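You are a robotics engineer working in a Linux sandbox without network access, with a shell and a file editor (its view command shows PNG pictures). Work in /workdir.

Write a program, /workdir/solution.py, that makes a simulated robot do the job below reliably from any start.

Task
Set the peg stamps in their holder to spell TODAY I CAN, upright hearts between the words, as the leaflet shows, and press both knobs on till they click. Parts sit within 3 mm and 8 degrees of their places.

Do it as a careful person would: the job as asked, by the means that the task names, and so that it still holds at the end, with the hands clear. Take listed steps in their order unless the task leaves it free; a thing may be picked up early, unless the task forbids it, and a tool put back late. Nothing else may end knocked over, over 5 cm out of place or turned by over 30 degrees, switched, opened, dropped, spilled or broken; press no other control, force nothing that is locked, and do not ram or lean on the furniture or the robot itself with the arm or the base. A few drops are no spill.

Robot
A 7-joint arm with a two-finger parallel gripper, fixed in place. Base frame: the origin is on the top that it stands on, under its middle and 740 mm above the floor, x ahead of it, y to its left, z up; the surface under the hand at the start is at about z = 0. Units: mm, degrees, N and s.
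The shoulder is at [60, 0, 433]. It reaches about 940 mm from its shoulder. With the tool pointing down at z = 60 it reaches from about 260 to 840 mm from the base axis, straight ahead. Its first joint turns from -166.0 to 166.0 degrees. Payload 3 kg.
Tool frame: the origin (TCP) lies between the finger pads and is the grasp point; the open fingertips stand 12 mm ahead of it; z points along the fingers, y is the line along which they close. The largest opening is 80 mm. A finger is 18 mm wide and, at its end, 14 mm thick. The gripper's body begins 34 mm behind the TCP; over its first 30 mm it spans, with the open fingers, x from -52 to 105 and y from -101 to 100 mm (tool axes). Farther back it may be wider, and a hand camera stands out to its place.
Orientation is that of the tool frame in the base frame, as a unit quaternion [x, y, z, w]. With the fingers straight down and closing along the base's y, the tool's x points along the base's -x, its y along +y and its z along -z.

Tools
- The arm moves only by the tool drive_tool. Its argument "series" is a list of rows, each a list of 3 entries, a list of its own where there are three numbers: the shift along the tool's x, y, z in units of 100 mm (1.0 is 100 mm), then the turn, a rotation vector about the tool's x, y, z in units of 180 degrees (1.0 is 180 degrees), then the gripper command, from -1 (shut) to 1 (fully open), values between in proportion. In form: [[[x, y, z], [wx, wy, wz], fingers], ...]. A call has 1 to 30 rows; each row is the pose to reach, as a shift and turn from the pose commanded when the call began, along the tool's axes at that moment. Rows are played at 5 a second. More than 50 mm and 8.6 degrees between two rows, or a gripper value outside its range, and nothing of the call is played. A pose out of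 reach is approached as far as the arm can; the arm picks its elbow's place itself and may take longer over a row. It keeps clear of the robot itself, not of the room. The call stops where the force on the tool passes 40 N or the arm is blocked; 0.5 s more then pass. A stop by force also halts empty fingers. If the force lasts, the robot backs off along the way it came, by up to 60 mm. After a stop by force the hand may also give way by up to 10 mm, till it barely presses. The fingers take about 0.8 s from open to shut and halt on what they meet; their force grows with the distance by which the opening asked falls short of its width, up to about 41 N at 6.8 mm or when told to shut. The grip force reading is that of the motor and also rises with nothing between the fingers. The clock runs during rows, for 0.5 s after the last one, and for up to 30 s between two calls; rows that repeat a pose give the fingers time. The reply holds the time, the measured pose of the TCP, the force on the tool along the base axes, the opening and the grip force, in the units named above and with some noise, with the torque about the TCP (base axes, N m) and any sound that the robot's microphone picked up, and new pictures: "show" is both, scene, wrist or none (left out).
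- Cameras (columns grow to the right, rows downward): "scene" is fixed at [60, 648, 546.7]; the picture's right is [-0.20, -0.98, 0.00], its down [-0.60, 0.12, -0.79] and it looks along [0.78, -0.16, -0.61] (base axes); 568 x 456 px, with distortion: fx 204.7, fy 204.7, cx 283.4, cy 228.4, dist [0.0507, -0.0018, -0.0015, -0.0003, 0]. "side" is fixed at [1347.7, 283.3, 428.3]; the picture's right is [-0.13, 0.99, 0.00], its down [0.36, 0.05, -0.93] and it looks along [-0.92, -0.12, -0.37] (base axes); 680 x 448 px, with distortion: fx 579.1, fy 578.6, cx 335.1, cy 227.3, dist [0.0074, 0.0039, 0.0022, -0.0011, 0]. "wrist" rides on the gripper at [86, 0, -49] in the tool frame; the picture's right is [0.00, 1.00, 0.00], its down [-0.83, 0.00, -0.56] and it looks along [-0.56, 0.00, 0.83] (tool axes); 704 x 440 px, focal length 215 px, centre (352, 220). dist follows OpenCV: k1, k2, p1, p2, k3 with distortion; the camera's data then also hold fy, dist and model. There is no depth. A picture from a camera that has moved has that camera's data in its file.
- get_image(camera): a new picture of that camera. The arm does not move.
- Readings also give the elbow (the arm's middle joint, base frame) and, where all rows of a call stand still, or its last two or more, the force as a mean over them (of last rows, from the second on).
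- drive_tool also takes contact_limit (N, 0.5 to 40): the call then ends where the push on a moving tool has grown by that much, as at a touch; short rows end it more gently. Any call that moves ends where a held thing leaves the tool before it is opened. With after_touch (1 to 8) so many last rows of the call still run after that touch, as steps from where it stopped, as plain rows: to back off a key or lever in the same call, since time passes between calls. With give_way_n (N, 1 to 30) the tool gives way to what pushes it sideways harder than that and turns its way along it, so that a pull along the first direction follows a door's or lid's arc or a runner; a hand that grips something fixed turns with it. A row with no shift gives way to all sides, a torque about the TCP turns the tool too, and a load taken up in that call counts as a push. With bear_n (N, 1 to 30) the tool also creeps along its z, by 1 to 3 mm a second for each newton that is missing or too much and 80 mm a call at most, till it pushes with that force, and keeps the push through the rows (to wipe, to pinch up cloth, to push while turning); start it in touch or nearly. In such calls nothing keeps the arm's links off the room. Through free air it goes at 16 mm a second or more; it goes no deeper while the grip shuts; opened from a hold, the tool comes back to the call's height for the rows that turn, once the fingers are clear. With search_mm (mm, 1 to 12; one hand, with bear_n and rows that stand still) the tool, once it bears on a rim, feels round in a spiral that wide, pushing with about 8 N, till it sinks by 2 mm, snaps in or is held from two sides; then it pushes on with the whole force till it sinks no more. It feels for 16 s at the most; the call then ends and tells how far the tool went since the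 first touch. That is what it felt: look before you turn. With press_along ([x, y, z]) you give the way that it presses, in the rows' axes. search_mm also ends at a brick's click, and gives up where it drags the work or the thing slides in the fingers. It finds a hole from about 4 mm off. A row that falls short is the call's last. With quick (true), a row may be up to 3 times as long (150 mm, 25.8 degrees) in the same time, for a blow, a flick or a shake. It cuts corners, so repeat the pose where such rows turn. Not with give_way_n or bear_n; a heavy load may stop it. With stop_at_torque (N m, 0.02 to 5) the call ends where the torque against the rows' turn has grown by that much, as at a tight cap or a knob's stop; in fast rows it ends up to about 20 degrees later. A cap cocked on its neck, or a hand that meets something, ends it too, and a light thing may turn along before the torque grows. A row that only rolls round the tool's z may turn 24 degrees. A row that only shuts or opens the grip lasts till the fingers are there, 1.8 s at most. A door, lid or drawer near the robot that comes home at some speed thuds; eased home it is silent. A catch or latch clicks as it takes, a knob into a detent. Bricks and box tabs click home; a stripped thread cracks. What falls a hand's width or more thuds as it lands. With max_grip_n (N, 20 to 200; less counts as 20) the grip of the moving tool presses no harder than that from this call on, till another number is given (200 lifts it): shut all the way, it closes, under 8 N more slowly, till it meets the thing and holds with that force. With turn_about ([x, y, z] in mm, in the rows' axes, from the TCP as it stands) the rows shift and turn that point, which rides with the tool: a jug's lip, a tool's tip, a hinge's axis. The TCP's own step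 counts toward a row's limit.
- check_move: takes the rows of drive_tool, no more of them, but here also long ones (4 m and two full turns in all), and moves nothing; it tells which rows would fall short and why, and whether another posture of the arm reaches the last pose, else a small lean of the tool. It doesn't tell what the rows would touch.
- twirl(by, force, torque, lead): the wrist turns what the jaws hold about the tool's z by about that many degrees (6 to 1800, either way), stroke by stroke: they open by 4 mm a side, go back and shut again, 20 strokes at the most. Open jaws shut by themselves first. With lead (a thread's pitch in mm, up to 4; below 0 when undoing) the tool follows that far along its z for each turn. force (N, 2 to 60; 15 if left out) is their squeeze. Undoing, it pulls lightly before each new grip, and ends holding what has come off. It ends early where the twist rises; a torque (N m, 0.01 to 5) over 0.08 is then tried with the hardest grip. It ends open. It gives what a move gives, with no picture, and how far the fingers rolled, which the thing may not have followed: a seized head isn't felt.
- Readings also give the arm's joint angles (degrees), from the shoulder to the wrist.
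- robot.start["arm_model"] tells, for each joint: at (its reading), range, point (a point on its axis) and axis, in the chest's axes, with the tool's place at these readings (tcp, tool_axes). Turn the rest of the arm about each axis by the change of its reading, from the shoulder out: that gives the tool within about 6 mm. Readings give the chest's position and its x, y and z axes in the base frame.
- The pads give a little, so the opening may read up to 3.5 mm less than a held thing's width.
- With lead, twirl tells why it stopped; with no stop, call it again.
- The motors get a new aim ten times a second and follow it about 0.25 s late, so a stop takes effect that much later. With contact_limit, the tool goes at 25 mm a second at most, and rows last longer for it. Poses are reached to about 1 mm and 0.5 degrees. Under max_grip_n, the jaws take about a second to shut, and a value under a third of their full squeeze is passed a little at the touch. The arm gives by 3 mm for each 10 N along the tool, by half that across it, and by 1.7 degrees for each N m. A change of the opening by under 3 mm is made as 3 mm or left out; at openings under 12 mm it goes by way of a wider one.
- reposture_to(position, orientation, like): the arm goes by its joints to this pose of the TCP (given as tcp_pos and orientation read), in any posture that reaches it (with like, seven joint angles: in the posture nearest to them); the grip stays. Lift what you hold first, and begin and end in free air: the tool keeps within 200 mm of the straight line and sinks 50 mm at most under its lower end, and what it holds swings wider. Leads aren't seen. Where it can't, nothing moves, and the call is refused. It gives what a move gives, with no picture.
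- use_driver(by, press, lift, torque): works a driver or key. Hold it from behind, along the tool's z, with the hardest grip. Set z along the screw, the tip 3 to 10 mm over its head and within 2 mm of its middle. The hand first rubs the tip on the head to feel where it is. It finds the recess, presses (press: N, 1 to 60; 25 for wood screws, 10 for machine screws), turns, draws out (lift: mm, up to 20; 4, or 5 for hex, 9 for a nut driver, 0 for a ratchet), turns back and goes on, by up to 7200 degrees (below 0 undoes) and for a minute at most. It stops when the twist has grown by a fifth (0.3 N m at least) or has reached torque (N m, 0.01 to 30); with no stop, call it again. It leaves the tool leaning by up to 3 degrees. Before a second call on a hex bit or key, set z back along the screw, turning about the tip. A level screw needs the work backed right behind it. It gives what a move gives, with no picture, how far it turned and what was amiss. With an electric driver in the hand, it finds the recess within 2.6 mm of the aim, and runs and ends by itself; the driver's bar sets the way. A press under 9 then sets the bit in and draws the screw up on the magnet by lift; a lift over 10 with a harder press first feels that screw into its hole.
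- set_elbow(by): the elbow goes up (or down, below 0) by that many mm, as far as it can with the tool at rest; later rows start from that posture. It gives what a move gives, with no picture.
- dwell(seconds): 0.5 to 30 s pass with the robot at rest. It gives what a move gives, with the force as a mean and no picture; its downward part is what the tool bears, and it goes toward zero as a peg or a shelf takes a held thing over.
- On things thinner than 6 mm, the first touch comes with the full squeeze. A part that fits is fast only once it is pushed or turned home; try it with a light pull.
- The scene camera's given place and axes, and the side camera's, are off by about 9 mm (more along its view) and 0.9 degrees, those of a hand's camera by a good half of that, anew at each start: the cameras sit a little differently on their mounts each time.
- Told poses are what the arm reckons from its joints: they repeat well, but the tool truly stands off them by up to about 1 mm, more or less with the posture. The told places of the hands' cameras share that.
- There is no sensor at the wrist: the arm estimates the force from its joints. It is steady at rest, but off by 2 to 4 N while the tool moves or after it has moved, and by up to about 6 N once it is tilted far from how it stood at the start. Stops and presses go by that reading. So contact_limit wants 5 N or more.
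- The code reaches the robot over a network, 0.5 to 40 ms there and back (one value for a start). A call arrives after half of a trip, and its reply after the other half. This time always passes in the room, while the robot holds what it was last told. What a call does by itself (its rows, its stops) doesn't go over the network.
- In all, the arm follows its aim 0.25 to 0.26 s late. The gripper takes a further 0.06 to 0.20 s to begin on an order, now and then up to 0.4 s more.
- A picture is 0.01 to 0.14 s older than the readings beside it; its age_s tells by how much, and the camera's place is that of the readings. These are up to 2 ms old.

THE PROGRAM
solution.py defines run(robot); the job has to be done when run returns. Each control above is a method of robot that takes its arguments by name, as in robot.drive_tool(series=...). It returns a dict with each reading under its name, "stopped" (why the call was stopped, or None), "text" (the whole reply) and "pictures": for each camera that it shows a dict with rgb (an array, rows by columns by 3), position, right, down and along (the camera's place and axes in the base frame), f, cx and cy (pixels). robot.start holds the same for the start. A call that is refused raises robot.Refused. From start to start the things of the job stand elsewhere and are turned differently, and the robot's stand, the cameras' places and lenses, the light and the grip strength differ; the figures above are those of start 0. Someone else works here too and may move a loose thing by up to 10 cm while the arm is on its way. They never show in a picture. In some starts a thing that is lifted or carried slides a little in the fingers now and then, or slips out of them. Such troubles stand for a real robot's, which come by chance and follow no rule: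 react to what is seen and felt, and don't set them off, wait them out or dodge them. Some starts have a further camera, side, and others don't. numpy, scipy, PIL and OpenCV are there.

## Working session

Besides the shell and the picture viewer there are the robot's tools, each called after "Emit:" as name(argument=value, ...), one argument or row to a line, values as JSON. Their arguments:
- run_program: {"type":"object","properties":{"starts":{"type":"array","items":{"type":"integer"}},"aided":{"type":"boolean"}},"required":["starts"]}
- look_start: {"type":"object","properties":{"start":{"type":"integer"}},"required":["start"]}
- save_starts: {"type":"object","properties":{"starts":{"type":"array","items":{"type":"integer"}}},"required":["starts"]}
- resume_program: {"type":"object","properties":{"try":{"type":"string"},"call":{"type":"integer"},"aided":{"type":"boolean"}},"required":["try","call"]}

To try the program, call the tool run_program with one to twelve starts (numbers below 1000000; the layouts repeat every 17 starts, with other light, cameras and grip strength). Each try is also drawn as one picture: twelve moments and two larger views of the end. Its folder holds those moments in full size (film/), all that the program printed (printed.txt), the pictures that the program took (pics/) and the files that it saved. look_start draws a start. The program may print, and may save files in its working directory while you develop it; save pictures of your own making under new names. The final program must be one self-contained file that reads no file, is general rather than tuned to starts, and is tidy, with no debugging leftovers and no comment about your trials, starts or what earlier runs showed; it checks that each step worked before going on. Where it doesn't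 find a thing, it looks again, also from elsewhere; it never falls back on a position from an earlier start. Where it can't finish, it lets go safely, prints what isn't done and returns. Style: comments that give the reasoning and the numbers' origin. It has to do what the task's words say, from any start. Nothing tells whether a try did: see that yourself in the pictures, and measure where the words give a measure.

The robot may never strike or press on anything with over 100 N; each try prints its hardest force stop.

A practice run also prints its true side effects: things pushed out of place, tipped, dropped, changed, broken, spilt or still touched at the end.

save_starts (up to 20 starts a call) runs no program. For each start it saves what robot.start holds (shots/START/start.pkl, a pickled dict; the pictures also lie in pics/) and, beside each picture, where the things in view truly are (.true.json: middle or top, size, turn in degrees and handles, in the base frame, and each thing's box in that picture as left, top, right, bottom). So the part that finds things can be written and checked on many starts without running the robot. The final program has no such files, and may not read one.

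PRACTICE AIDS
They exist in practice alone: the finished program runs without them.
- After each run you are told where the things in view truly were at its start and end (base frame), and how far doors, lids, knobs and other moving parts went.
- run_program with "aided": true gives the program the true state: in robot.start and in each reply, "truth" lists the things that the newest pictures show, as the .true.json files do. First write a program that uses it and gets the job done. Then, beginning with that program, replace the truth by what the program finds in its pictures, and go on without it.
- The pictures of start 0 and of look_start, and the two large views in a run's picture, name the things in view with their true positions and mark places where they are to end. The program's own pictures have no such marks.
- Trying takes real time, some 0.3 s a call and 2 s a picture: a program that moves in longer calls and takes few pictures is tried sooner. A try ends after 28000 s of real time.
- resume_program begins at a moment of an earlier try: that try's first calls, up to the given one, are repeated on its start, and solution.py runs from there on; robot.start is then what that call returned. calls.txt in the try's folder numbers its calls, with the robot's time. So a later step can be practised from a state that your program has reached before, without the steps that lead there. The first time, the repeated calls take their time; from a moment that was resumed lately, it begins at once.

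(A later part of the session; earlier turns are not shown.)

View /workdir/v/side0.png

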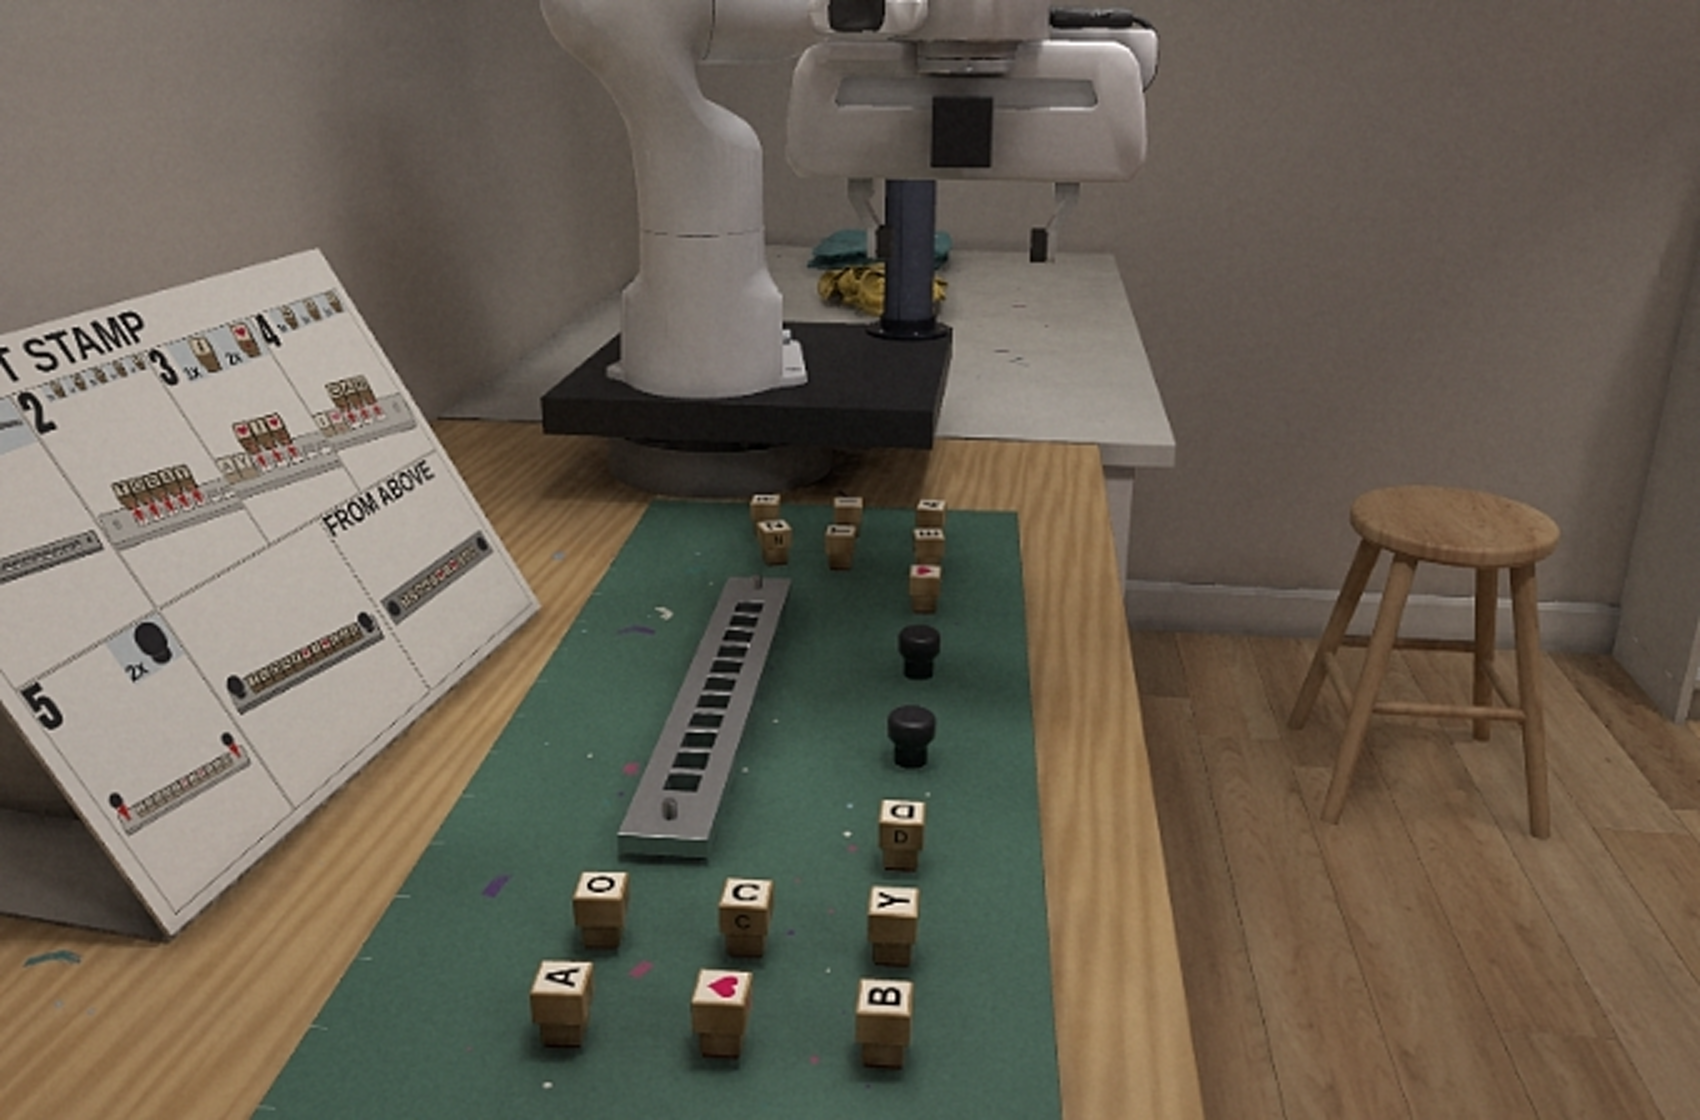

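View /workdir/v/all_wrist.png

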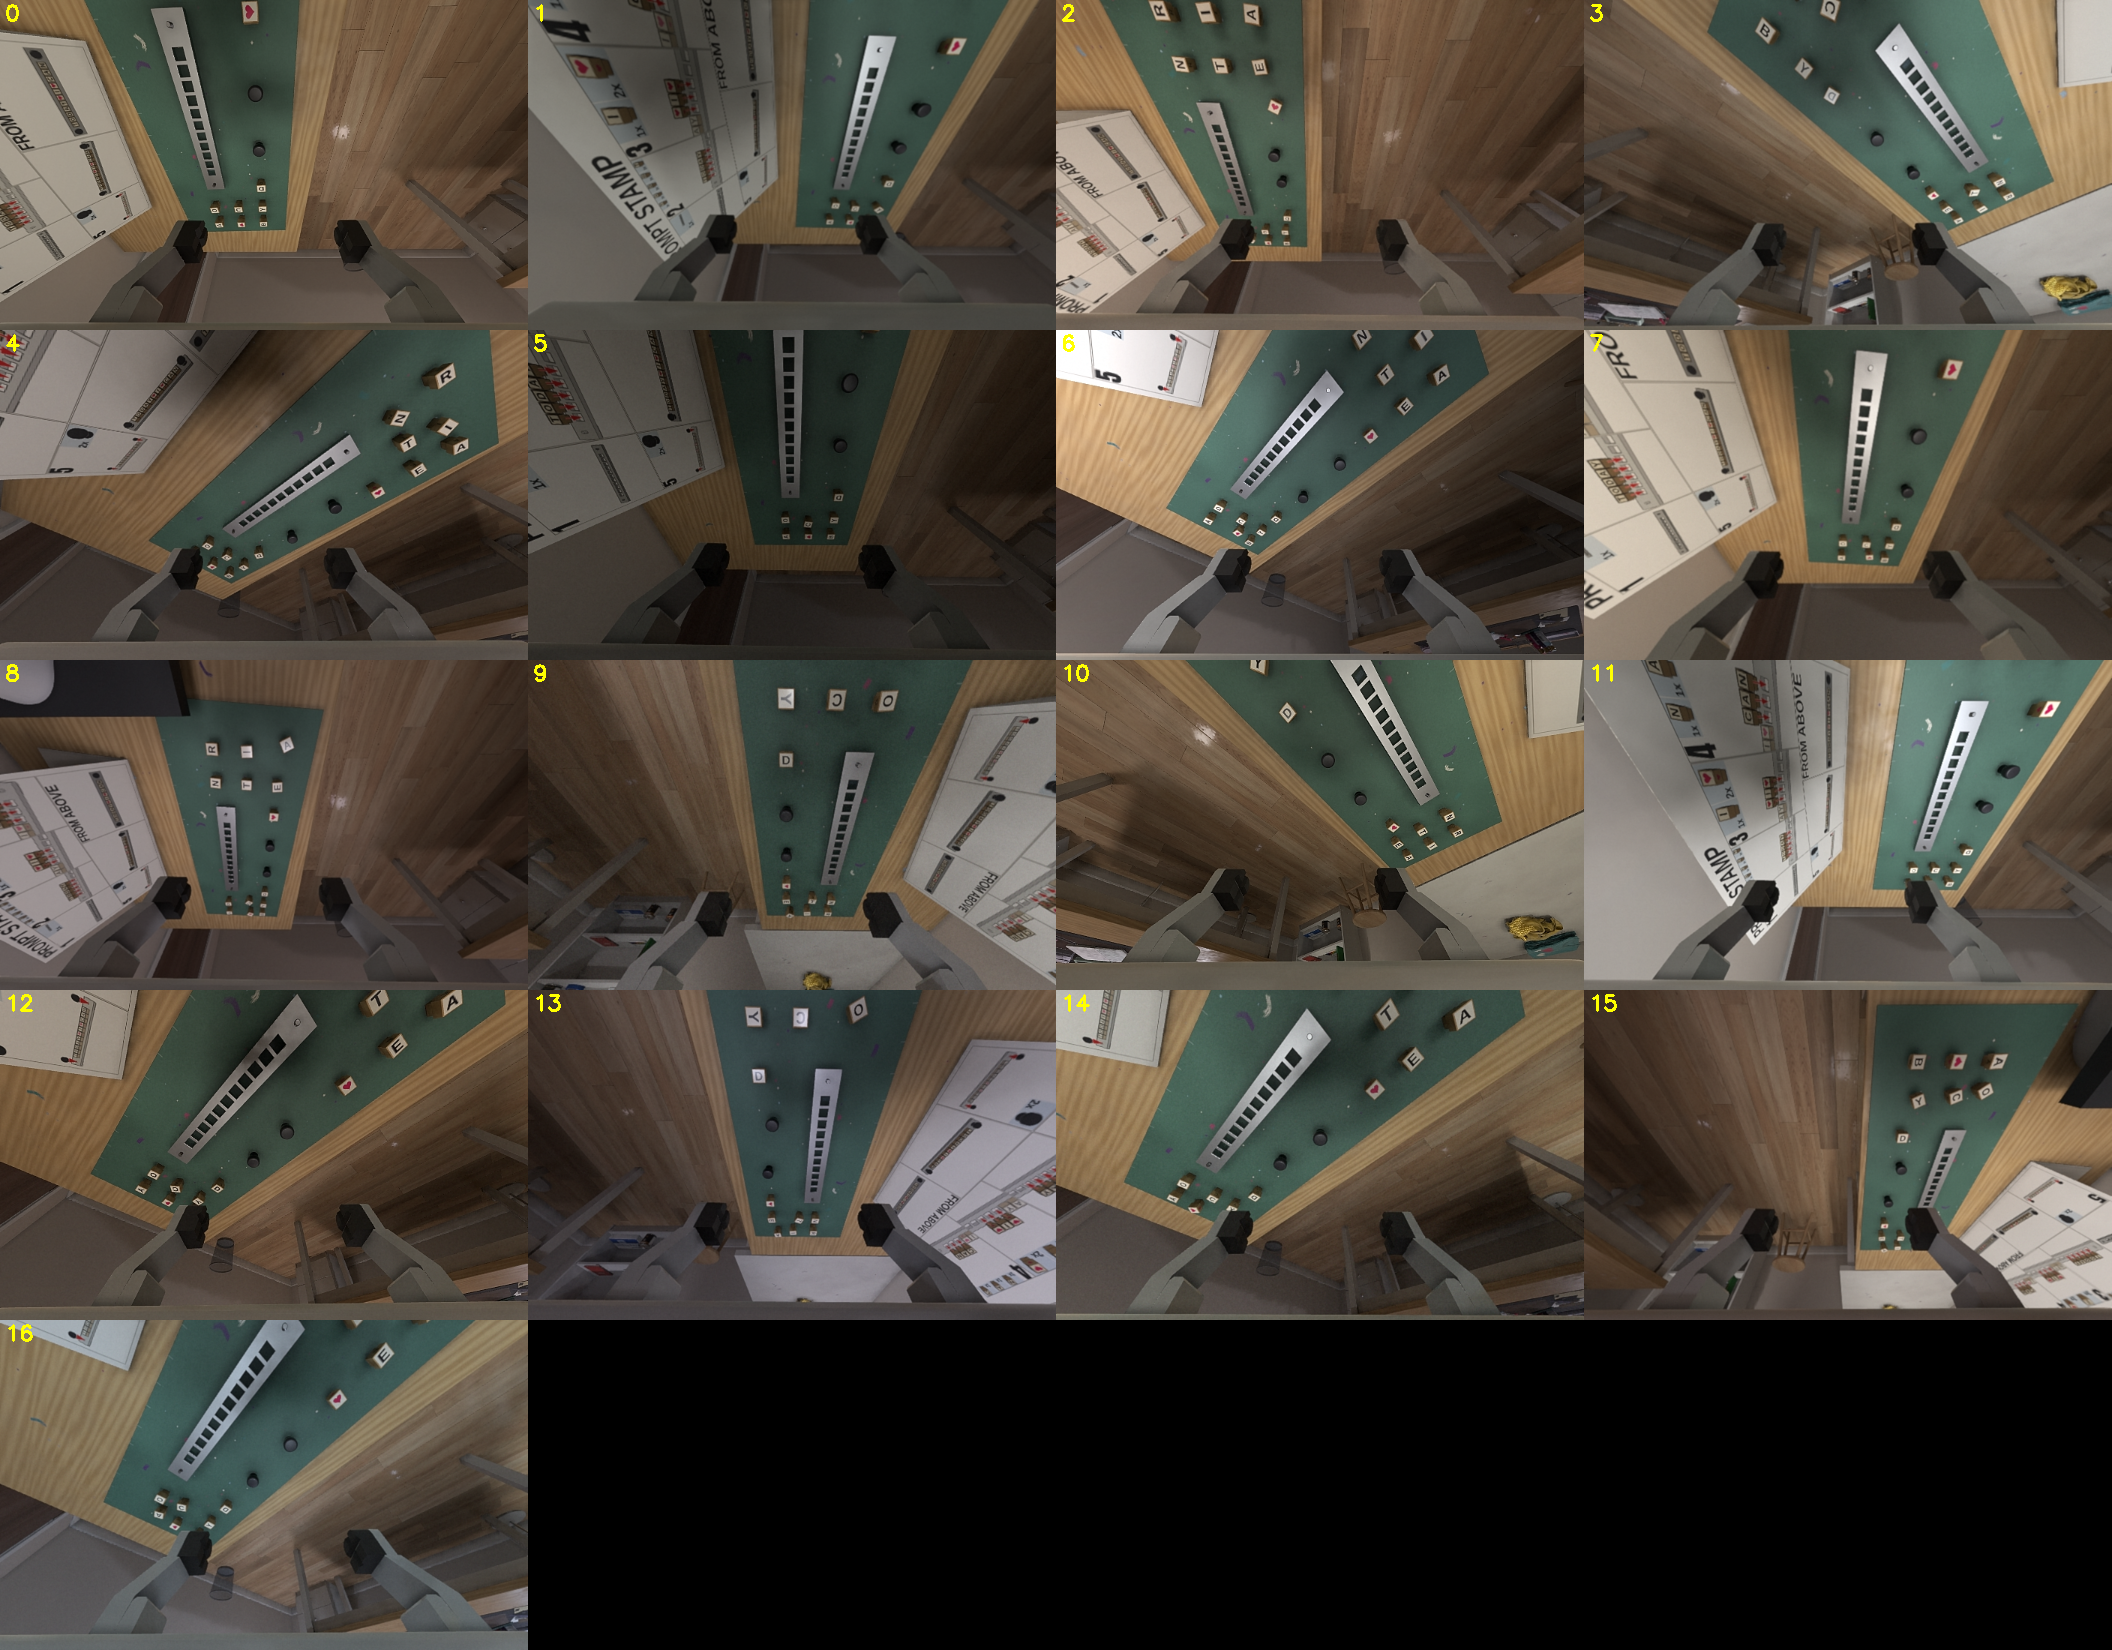

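View /workdir/v/all_scene.png

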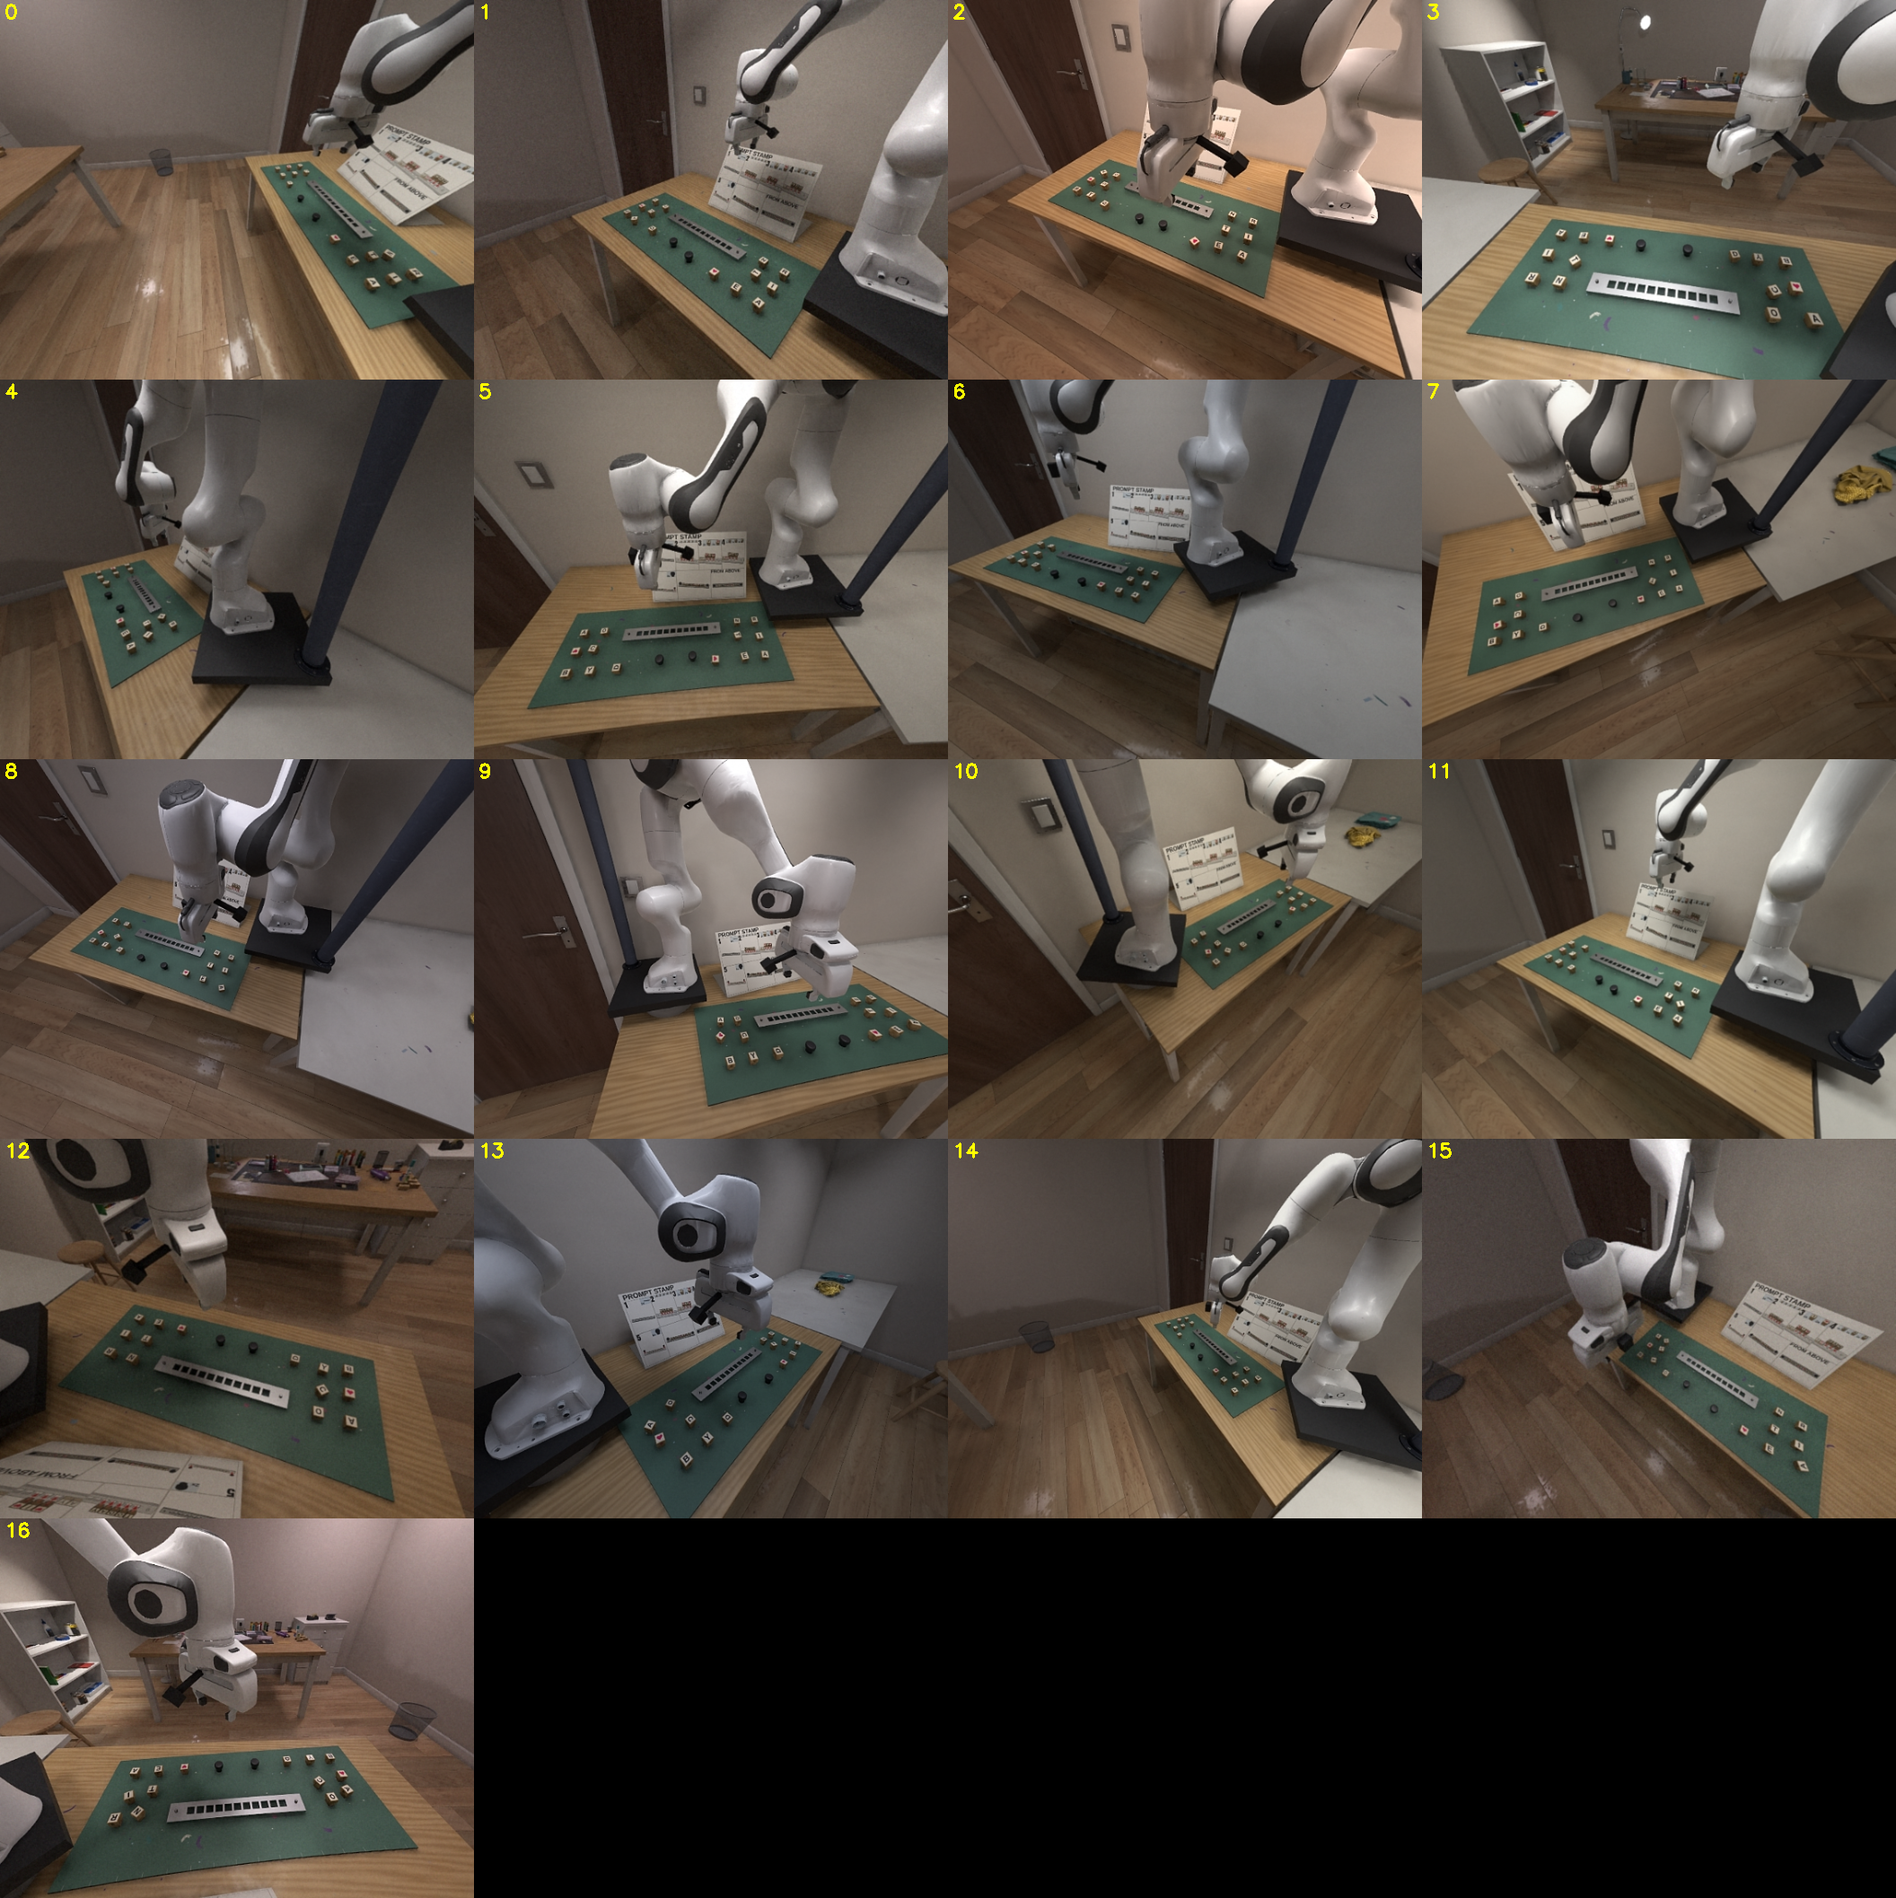

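View /workdir/v/all_side.png

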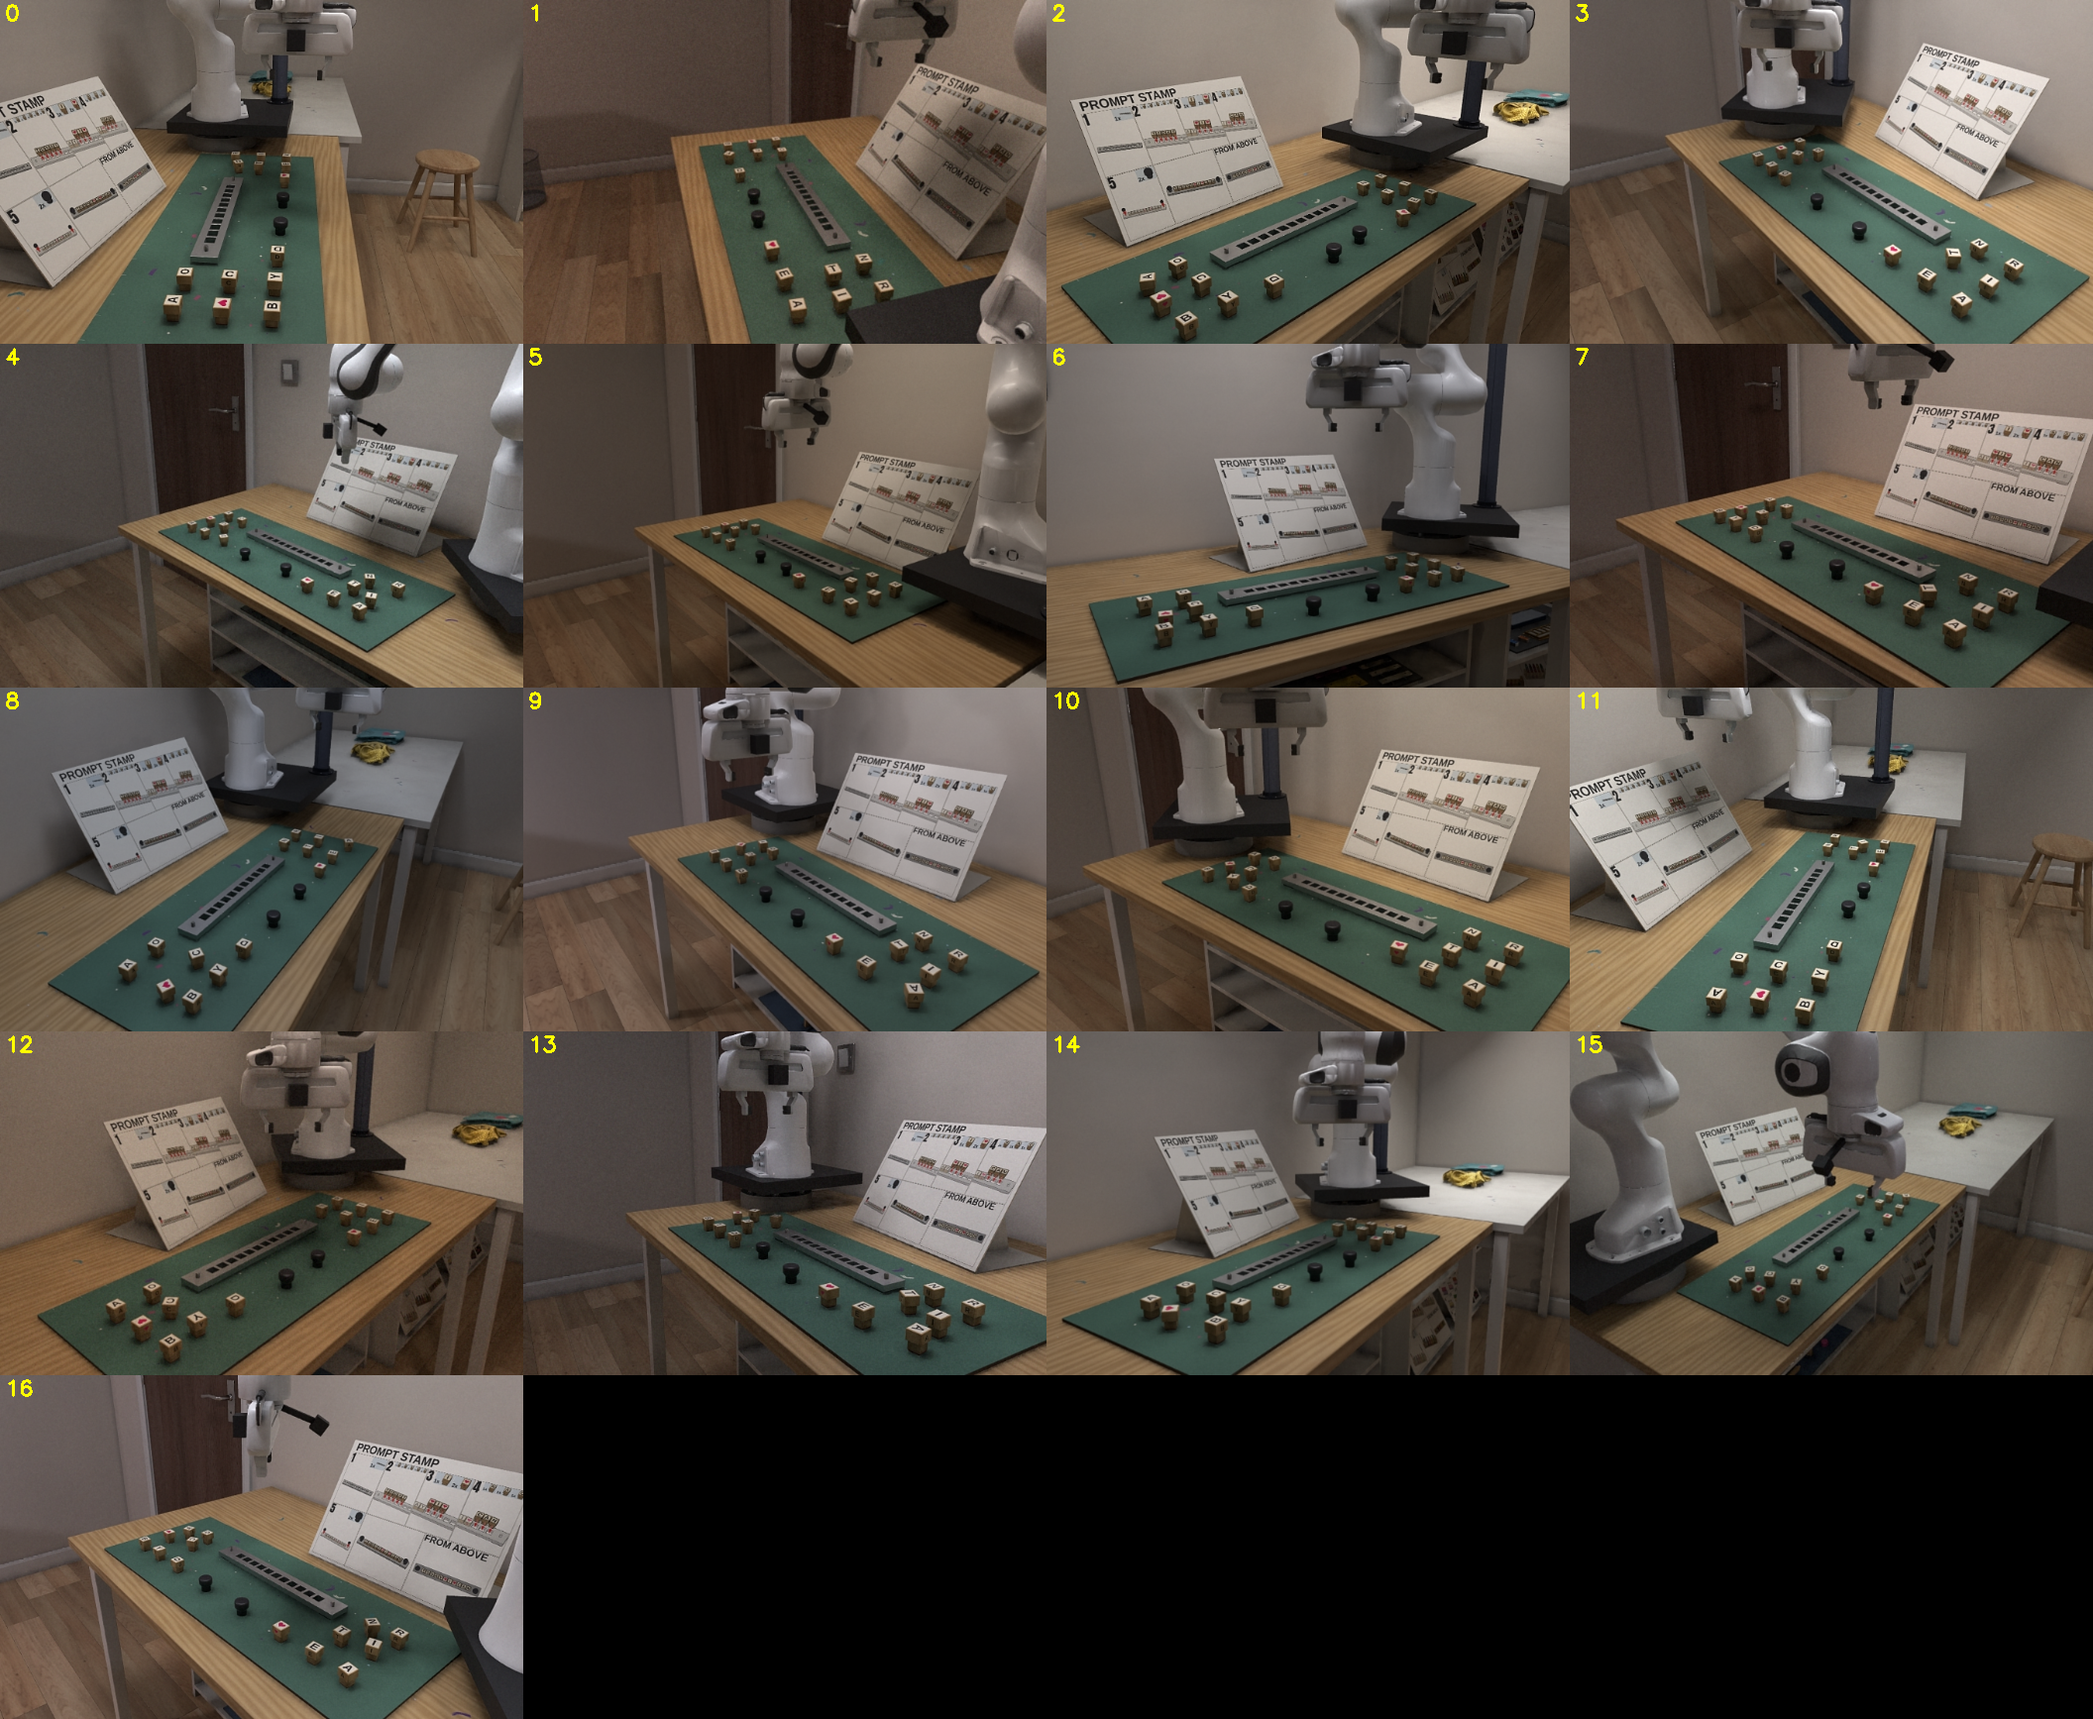

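```bash
cd /workdir; cat > explib.py <<'E'
import numpy as np, pickle, cv2
from scipy.spatial.transform import Rotation as Rot
def down(yaw,tilt=0):
    """tool z down, tool x at yaw (deg); tilt about tool y (+: z swings towards +x)"""
    c,s=np.cos(np.radians(yaw)),np.sin(np.radians(yaw))
    R=np.array([[c,s,0],[s,-c,0],[0,0,-1.]])
    return R@Rot.from_rotvec([0,np.radians(tilt),0]).as_matrix()
class Arm:
    def __init__(s,robot):
        s.r=robot; s.last=robot.start; s.g=1.0; s.log=[]
        s.p=np.array(s.last['tcp_pos'],float); s.R=Rot.from_quat(s.last['orientation']).as_matrix()
    def meas(s): return np.array(s.last['tcp_pos'],float),Rot.from_quat(s.last['orientation']).as_matrix()
    def go(s,p,R=None,g=None,step=40,hold=1,**kw):
        if R is None: R=s.R
        if g is not None: s.g=g
        p=np.array(p,float)
        d=s.R.T@(p-s.p); w=Rot.from_matrix(s.R.T@R).as_rotvec()
        n=int(max(1,np.ceil(np.linalg.norm(d)/step),np.ceil(np.degrees(np.linalg.norm(w))/8)))
        if n+hold>30:
            s.go(s.p+(p-s.p)/2,s.R@Rot.from_rotvec(w/2).as_matrix(),step=step); return s.go(p,R,step=step,hold=hold,**kw)
        rows=[[list(d*min(i,n)/n/100),list(w*min(i,n)/n/np.pi),s.g] for i in range(1,n+1+hold)]
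        s.last=s.r.drive_tool(series=rows,**kw)
        s.p,s.R=p,R
        mp,mR=s.meas()
        print('go',p.round(1),'err',(mp-p).round(2),np.degrees(Rot.from_matrix(mR@R.T).as_rotvec()).round(2),'F',s.last['force'],'gap',s.last['finger_gap'],s.last['gripper_force'],'q',s.last['joint angles'],'t',s.last['time'],'stop',s.last['stopped'])
        if s.last['stopped']: print(s.last['text']); s.p,s.R=mp,mR
        return s.last
    def pic(s,name,cam='wrist'):
        r=s.r.get_image(camera=cam)
        s.log.append((name,s.last,r)); pickle.dump(s.log,open('log.pkl','wb'))
        return r
E
cat explib.py > solution.py; cat >> solution.py <<'E'
def run(robot):
    a=Arm(robot)
    a.go([494,20,330],down(180))
    a.go([494,20,330],down(90))
    R=down(90,-26)
    for i,(x,h,d) in enumerate([(494,150,230),(600,200,140),(494,200,140),(390,200,140),(390,110,140),(494,110,140),(600,110,140)]):
        c=np.array([x,-80-h*0.5,h*0.866])+d*np.array([0,.866,.5])
        a.go(c-R@np.array([86,0,-49]),R); r=a.pic(f'leaf{i}')
    print(r.keys(), r['text'])
    a.go([555,112,200],down(90))
    for i,(p,yaw,t) in enumerate([([555,60,120],90,0),([555,60,60],90,0),([680,60,60],90,0),([430,70,60],90,0),([430,112,70],178,0),([600,112,70],178,0),([720,112,90],178,0),([702,232,90],178,0),([702,232,55],178,0),([591,224,90],178,0),([591,224,55],178,0),([591,224,100],178,34),([702,150,100],268,0),([555,160,60],268,0)]):
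        a.go(p,down(yaw,t)); a.pic(f'h{i}')
E
```

```text
(no output)
```

Emit:
run_program(
  starts=[1],
  aided=true,
)

```text
start 1: the program ran to its end; ended at 42 s after 45 calls; force stops 0; side effects: none; picture: runs/003_start1/film.png
truly, at the start (base frame, mm): stamp holder middle [555.0, 112.0, 19.0], turned 178.0 degrees; letter t stamp middle [296.0, 164.0, 22.0], turned -93.0 degrees; letter o stamp middle [793.0, 95.0, 22.0], turned 86.0 degrees; letter d stamp middle [702.0, 232.0, 22.0], turned -90.0 degrees; letter a stamp middle [239.0, 245.0, 22.0], turned 172.0 degrees; letter y stamp middle [812.0, 237.0, 22.0], turned 48.0 degrees; heart stamp middle [877.0, 158.0, 22.0], turned -2.0 degrees; letter i stamp middle [237.0, 175.0, 22.0], turned -177.0 degrees; heart stamp middle [389.0, 241.0, 22.0], turned 178.0 degrees; letter c stamp middle [807.0, 160.0, 22.0], turned 88.0 degrees; letter a stamp middle [875.0, 88.0, 22.0], turned -179.0 degrees; letter n stamp middle [305.0, 104.0, 22.0], turned 174.0 degrees; holder knob middle [591.0, 224.0, 22.0], turned 65.0 degrees; holder knob middle [499.0, 238.0, 22.0], turned 178.0 degrees; prompt stamp leaflet middle [494.0, -176.0, 133.0], turned 179.0 degrees; stamping board middle [556.0, 147.0, 3.0], turned 178.0 degrees
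truly, at the end (base frame, mm): stamp holder middle [555.0, 112.0, 19.0], turned 178.0 degrees; letter t stamp middle [296.0, 164.0, 22.0], turned -93.0 degrees; letter o stamp middle [793.0, 95.0, 22.0], turned 86.0 degrees; letter d stamp middle [702.0, 232.0, 22.0], turned -90.0 degrees; letter a stamp middle [239.0, 245.0, 22.0], turned 172.0 degrees; letter y stamp middle [812.0, 237.0, 22.0], turned 48.0 degrees; heart stamp middle [877.0, 158.0, 22.0], turned -2.0 degrees; letter i stamp middle [237.0, 175.0, 22.0], turned -177.0 degrees; heart stamp middle [389.0, 241.0, 22.0], turned 178.0 degrees; letter c stamp middle [807.0, 160.0, 22.0], turned 88.0 degrees; letter a stamp middle [875.0, 88.0, 22.0], turned -179.0 degrees; letter n stamp middle [305.0, 104.0, 22.0], turned 174.0 degrees; holder knob middle [591.0, 224.0, 22.0], turned 65.0 degrees; holder knob middle [499.0, 238.0, 22.0], turned 178.0 degrees; stamping board middle [556.0, 147.0, 3.0], turned 178.0 degrees; letter e stamp middle [309.0, 243.0, 22.0], turned -175.0 degrees
2.3, 23.5, 83.3] t 15.8 stop None
dict_keys(['stopped', 'text', 'taken', 'truth', 'pictures']) taken
go [555. 112. 200.] err [-0.5  0.3  0.2] [-0.08 -0.08  0.  ] F [0.3, -0.3, 0.4] gap 80.1 0.1 q [-127.3, -21.8, 142.7, 134.9, 26.4, 30.1, 84.2] t 17.8 stop None
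go [555.  60. 120.] err [-0.7 -0.2  0.2] [ 0.    0.   -0.16] F [-0.6, -0.6, 1.1] gap 80.1 0.1 q [-130.6, -36.7, 143.9, 131.4, 51.3, 26.8, 61.1] t 19.1 stop None
go [555.  60.  60.] err [-0.3  0.1  0. ] [ 0.    0.   -0.16] F [-1.3, -1.5, -0.9] gap 80.1 0.1 q [-128.5, -49.3, 143.8, 125.3, 68.1, 28.8, 50.8] t 20.3 stop None
go [680.  60.  60.] err [-0.5 -0.1  0.3] [-0.16  0.   -0.16] F [1.0, -2.4, 0.3] gap 80.1 0.0 q [-135.7, -61.7, 140.0, 100.6, 58.8, 41.4, 61.6] t 21.9 stop None
go [430.  70.  60.] err [-0.4  0.2  0.1] [-0.   -0.16 -0.16] F [0.7, -1.7, -0.5] gap 80.1 0.1 q [-116.5, -42.7, 144.5, 142.8, 89.6, 23.1, 36.4] t 24.1 stop None
go [430. 112.  70.] err [0.  0.  0.6] [ 0.23  0.23 -0.06] F [1.2, -2.4, 0.6] gap 80.1 0.0 q [-109.7, -41.5, 142.6, 142.8, 85.0, 24.1, -42.0] t 27.1 stop None
go [600. 112.  70.] err [-0.1 -0.4  0.4] [-0.11  0.    0.17] F [0.3, -0.5, 0.6] gap 80.1 0.0 q [-120.9, -55.9, 136.8, 116.1, 67.0, 37.8, -28.7] t 28.9 stop None
go [720. 112.  90.] err [-0.8  0.3 -0.1] [-0.11  0.    0.17] F [0.6, -2.0, -1.0] gap 80.1 0.0 q [-131.0, -66.3, 133.2, 91.0, 59.5, 50.6, -19.4] t 30.5 stop None
go [702. 232.  90.] err [0.2 0.  0.4] [-0.23 -0.11  0.17] F [0.8, 0.4, 0.1] gap 80.1 0.0 q [-123.0, -67.2, 134.2, 87.2, 57.5, 51.3, -7.4] t 32.1 stop None
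go [702. 232.  55.] err [-1.   0.2  0.3] [-0.12 -0.11  0.17] F [2.1, -0.9, -0.2] gap 80.1 0.0 q [-124.5, -71.1, 136.1, 84.6, 59.3, 49.5, -7.7] t 33.1 stop None
go [591. 224.  90.] err [0.3 0.1 0.1] [-0.12 -0.23  0.17] F [2.1, -0.1, -0.4] gap 80.1 0.1 q [-110.4, -55.7, 135.0, 112.6, 63.1, 40.7, -14.2] t 34.5 stop None
go [591. 224.  55.] err [-0.4 -0.1  0.4] [-0.12 -0.11  0.17] F [0.3, -1.2, 1.2] gap 80.1 0.1 q [-112.6, -59.8, 138.0, 110.0, 66.2, 39.1, -15.6] t 35.5 stop None
go [591. 224. 100.] err [-0.3  0.1  0.9] [0.16 0.08 0.16] F [1.3, 1.2, 0.6] gap 80.1 0.1 q [-128.6, -63.2, 138.1, 85.4, 47.0, 85.2, -4.4] t 37.2 stop None
go [702. 150. 100.] err [-0.4  0.3  1. ] [-0.08 -0.08  0.06] F [-0.5, -1.6, -2.0] gap 80.1 0.0 q [-132.8, -58.2, 141.9, 95.3, 48.5, 44.4, -102.2] t 40.5 stop None
go [555. 160.  60.] err [-0.5  0.5  0.8] [-0.08 -0.08 -0.11] F [2.2, -1.2, 0.6] gap 80.1 0.0 q [-122.4, -48.7, 147.2, 122.1, 61.1, 27.6, -111.4] t 42.0 stop None
```

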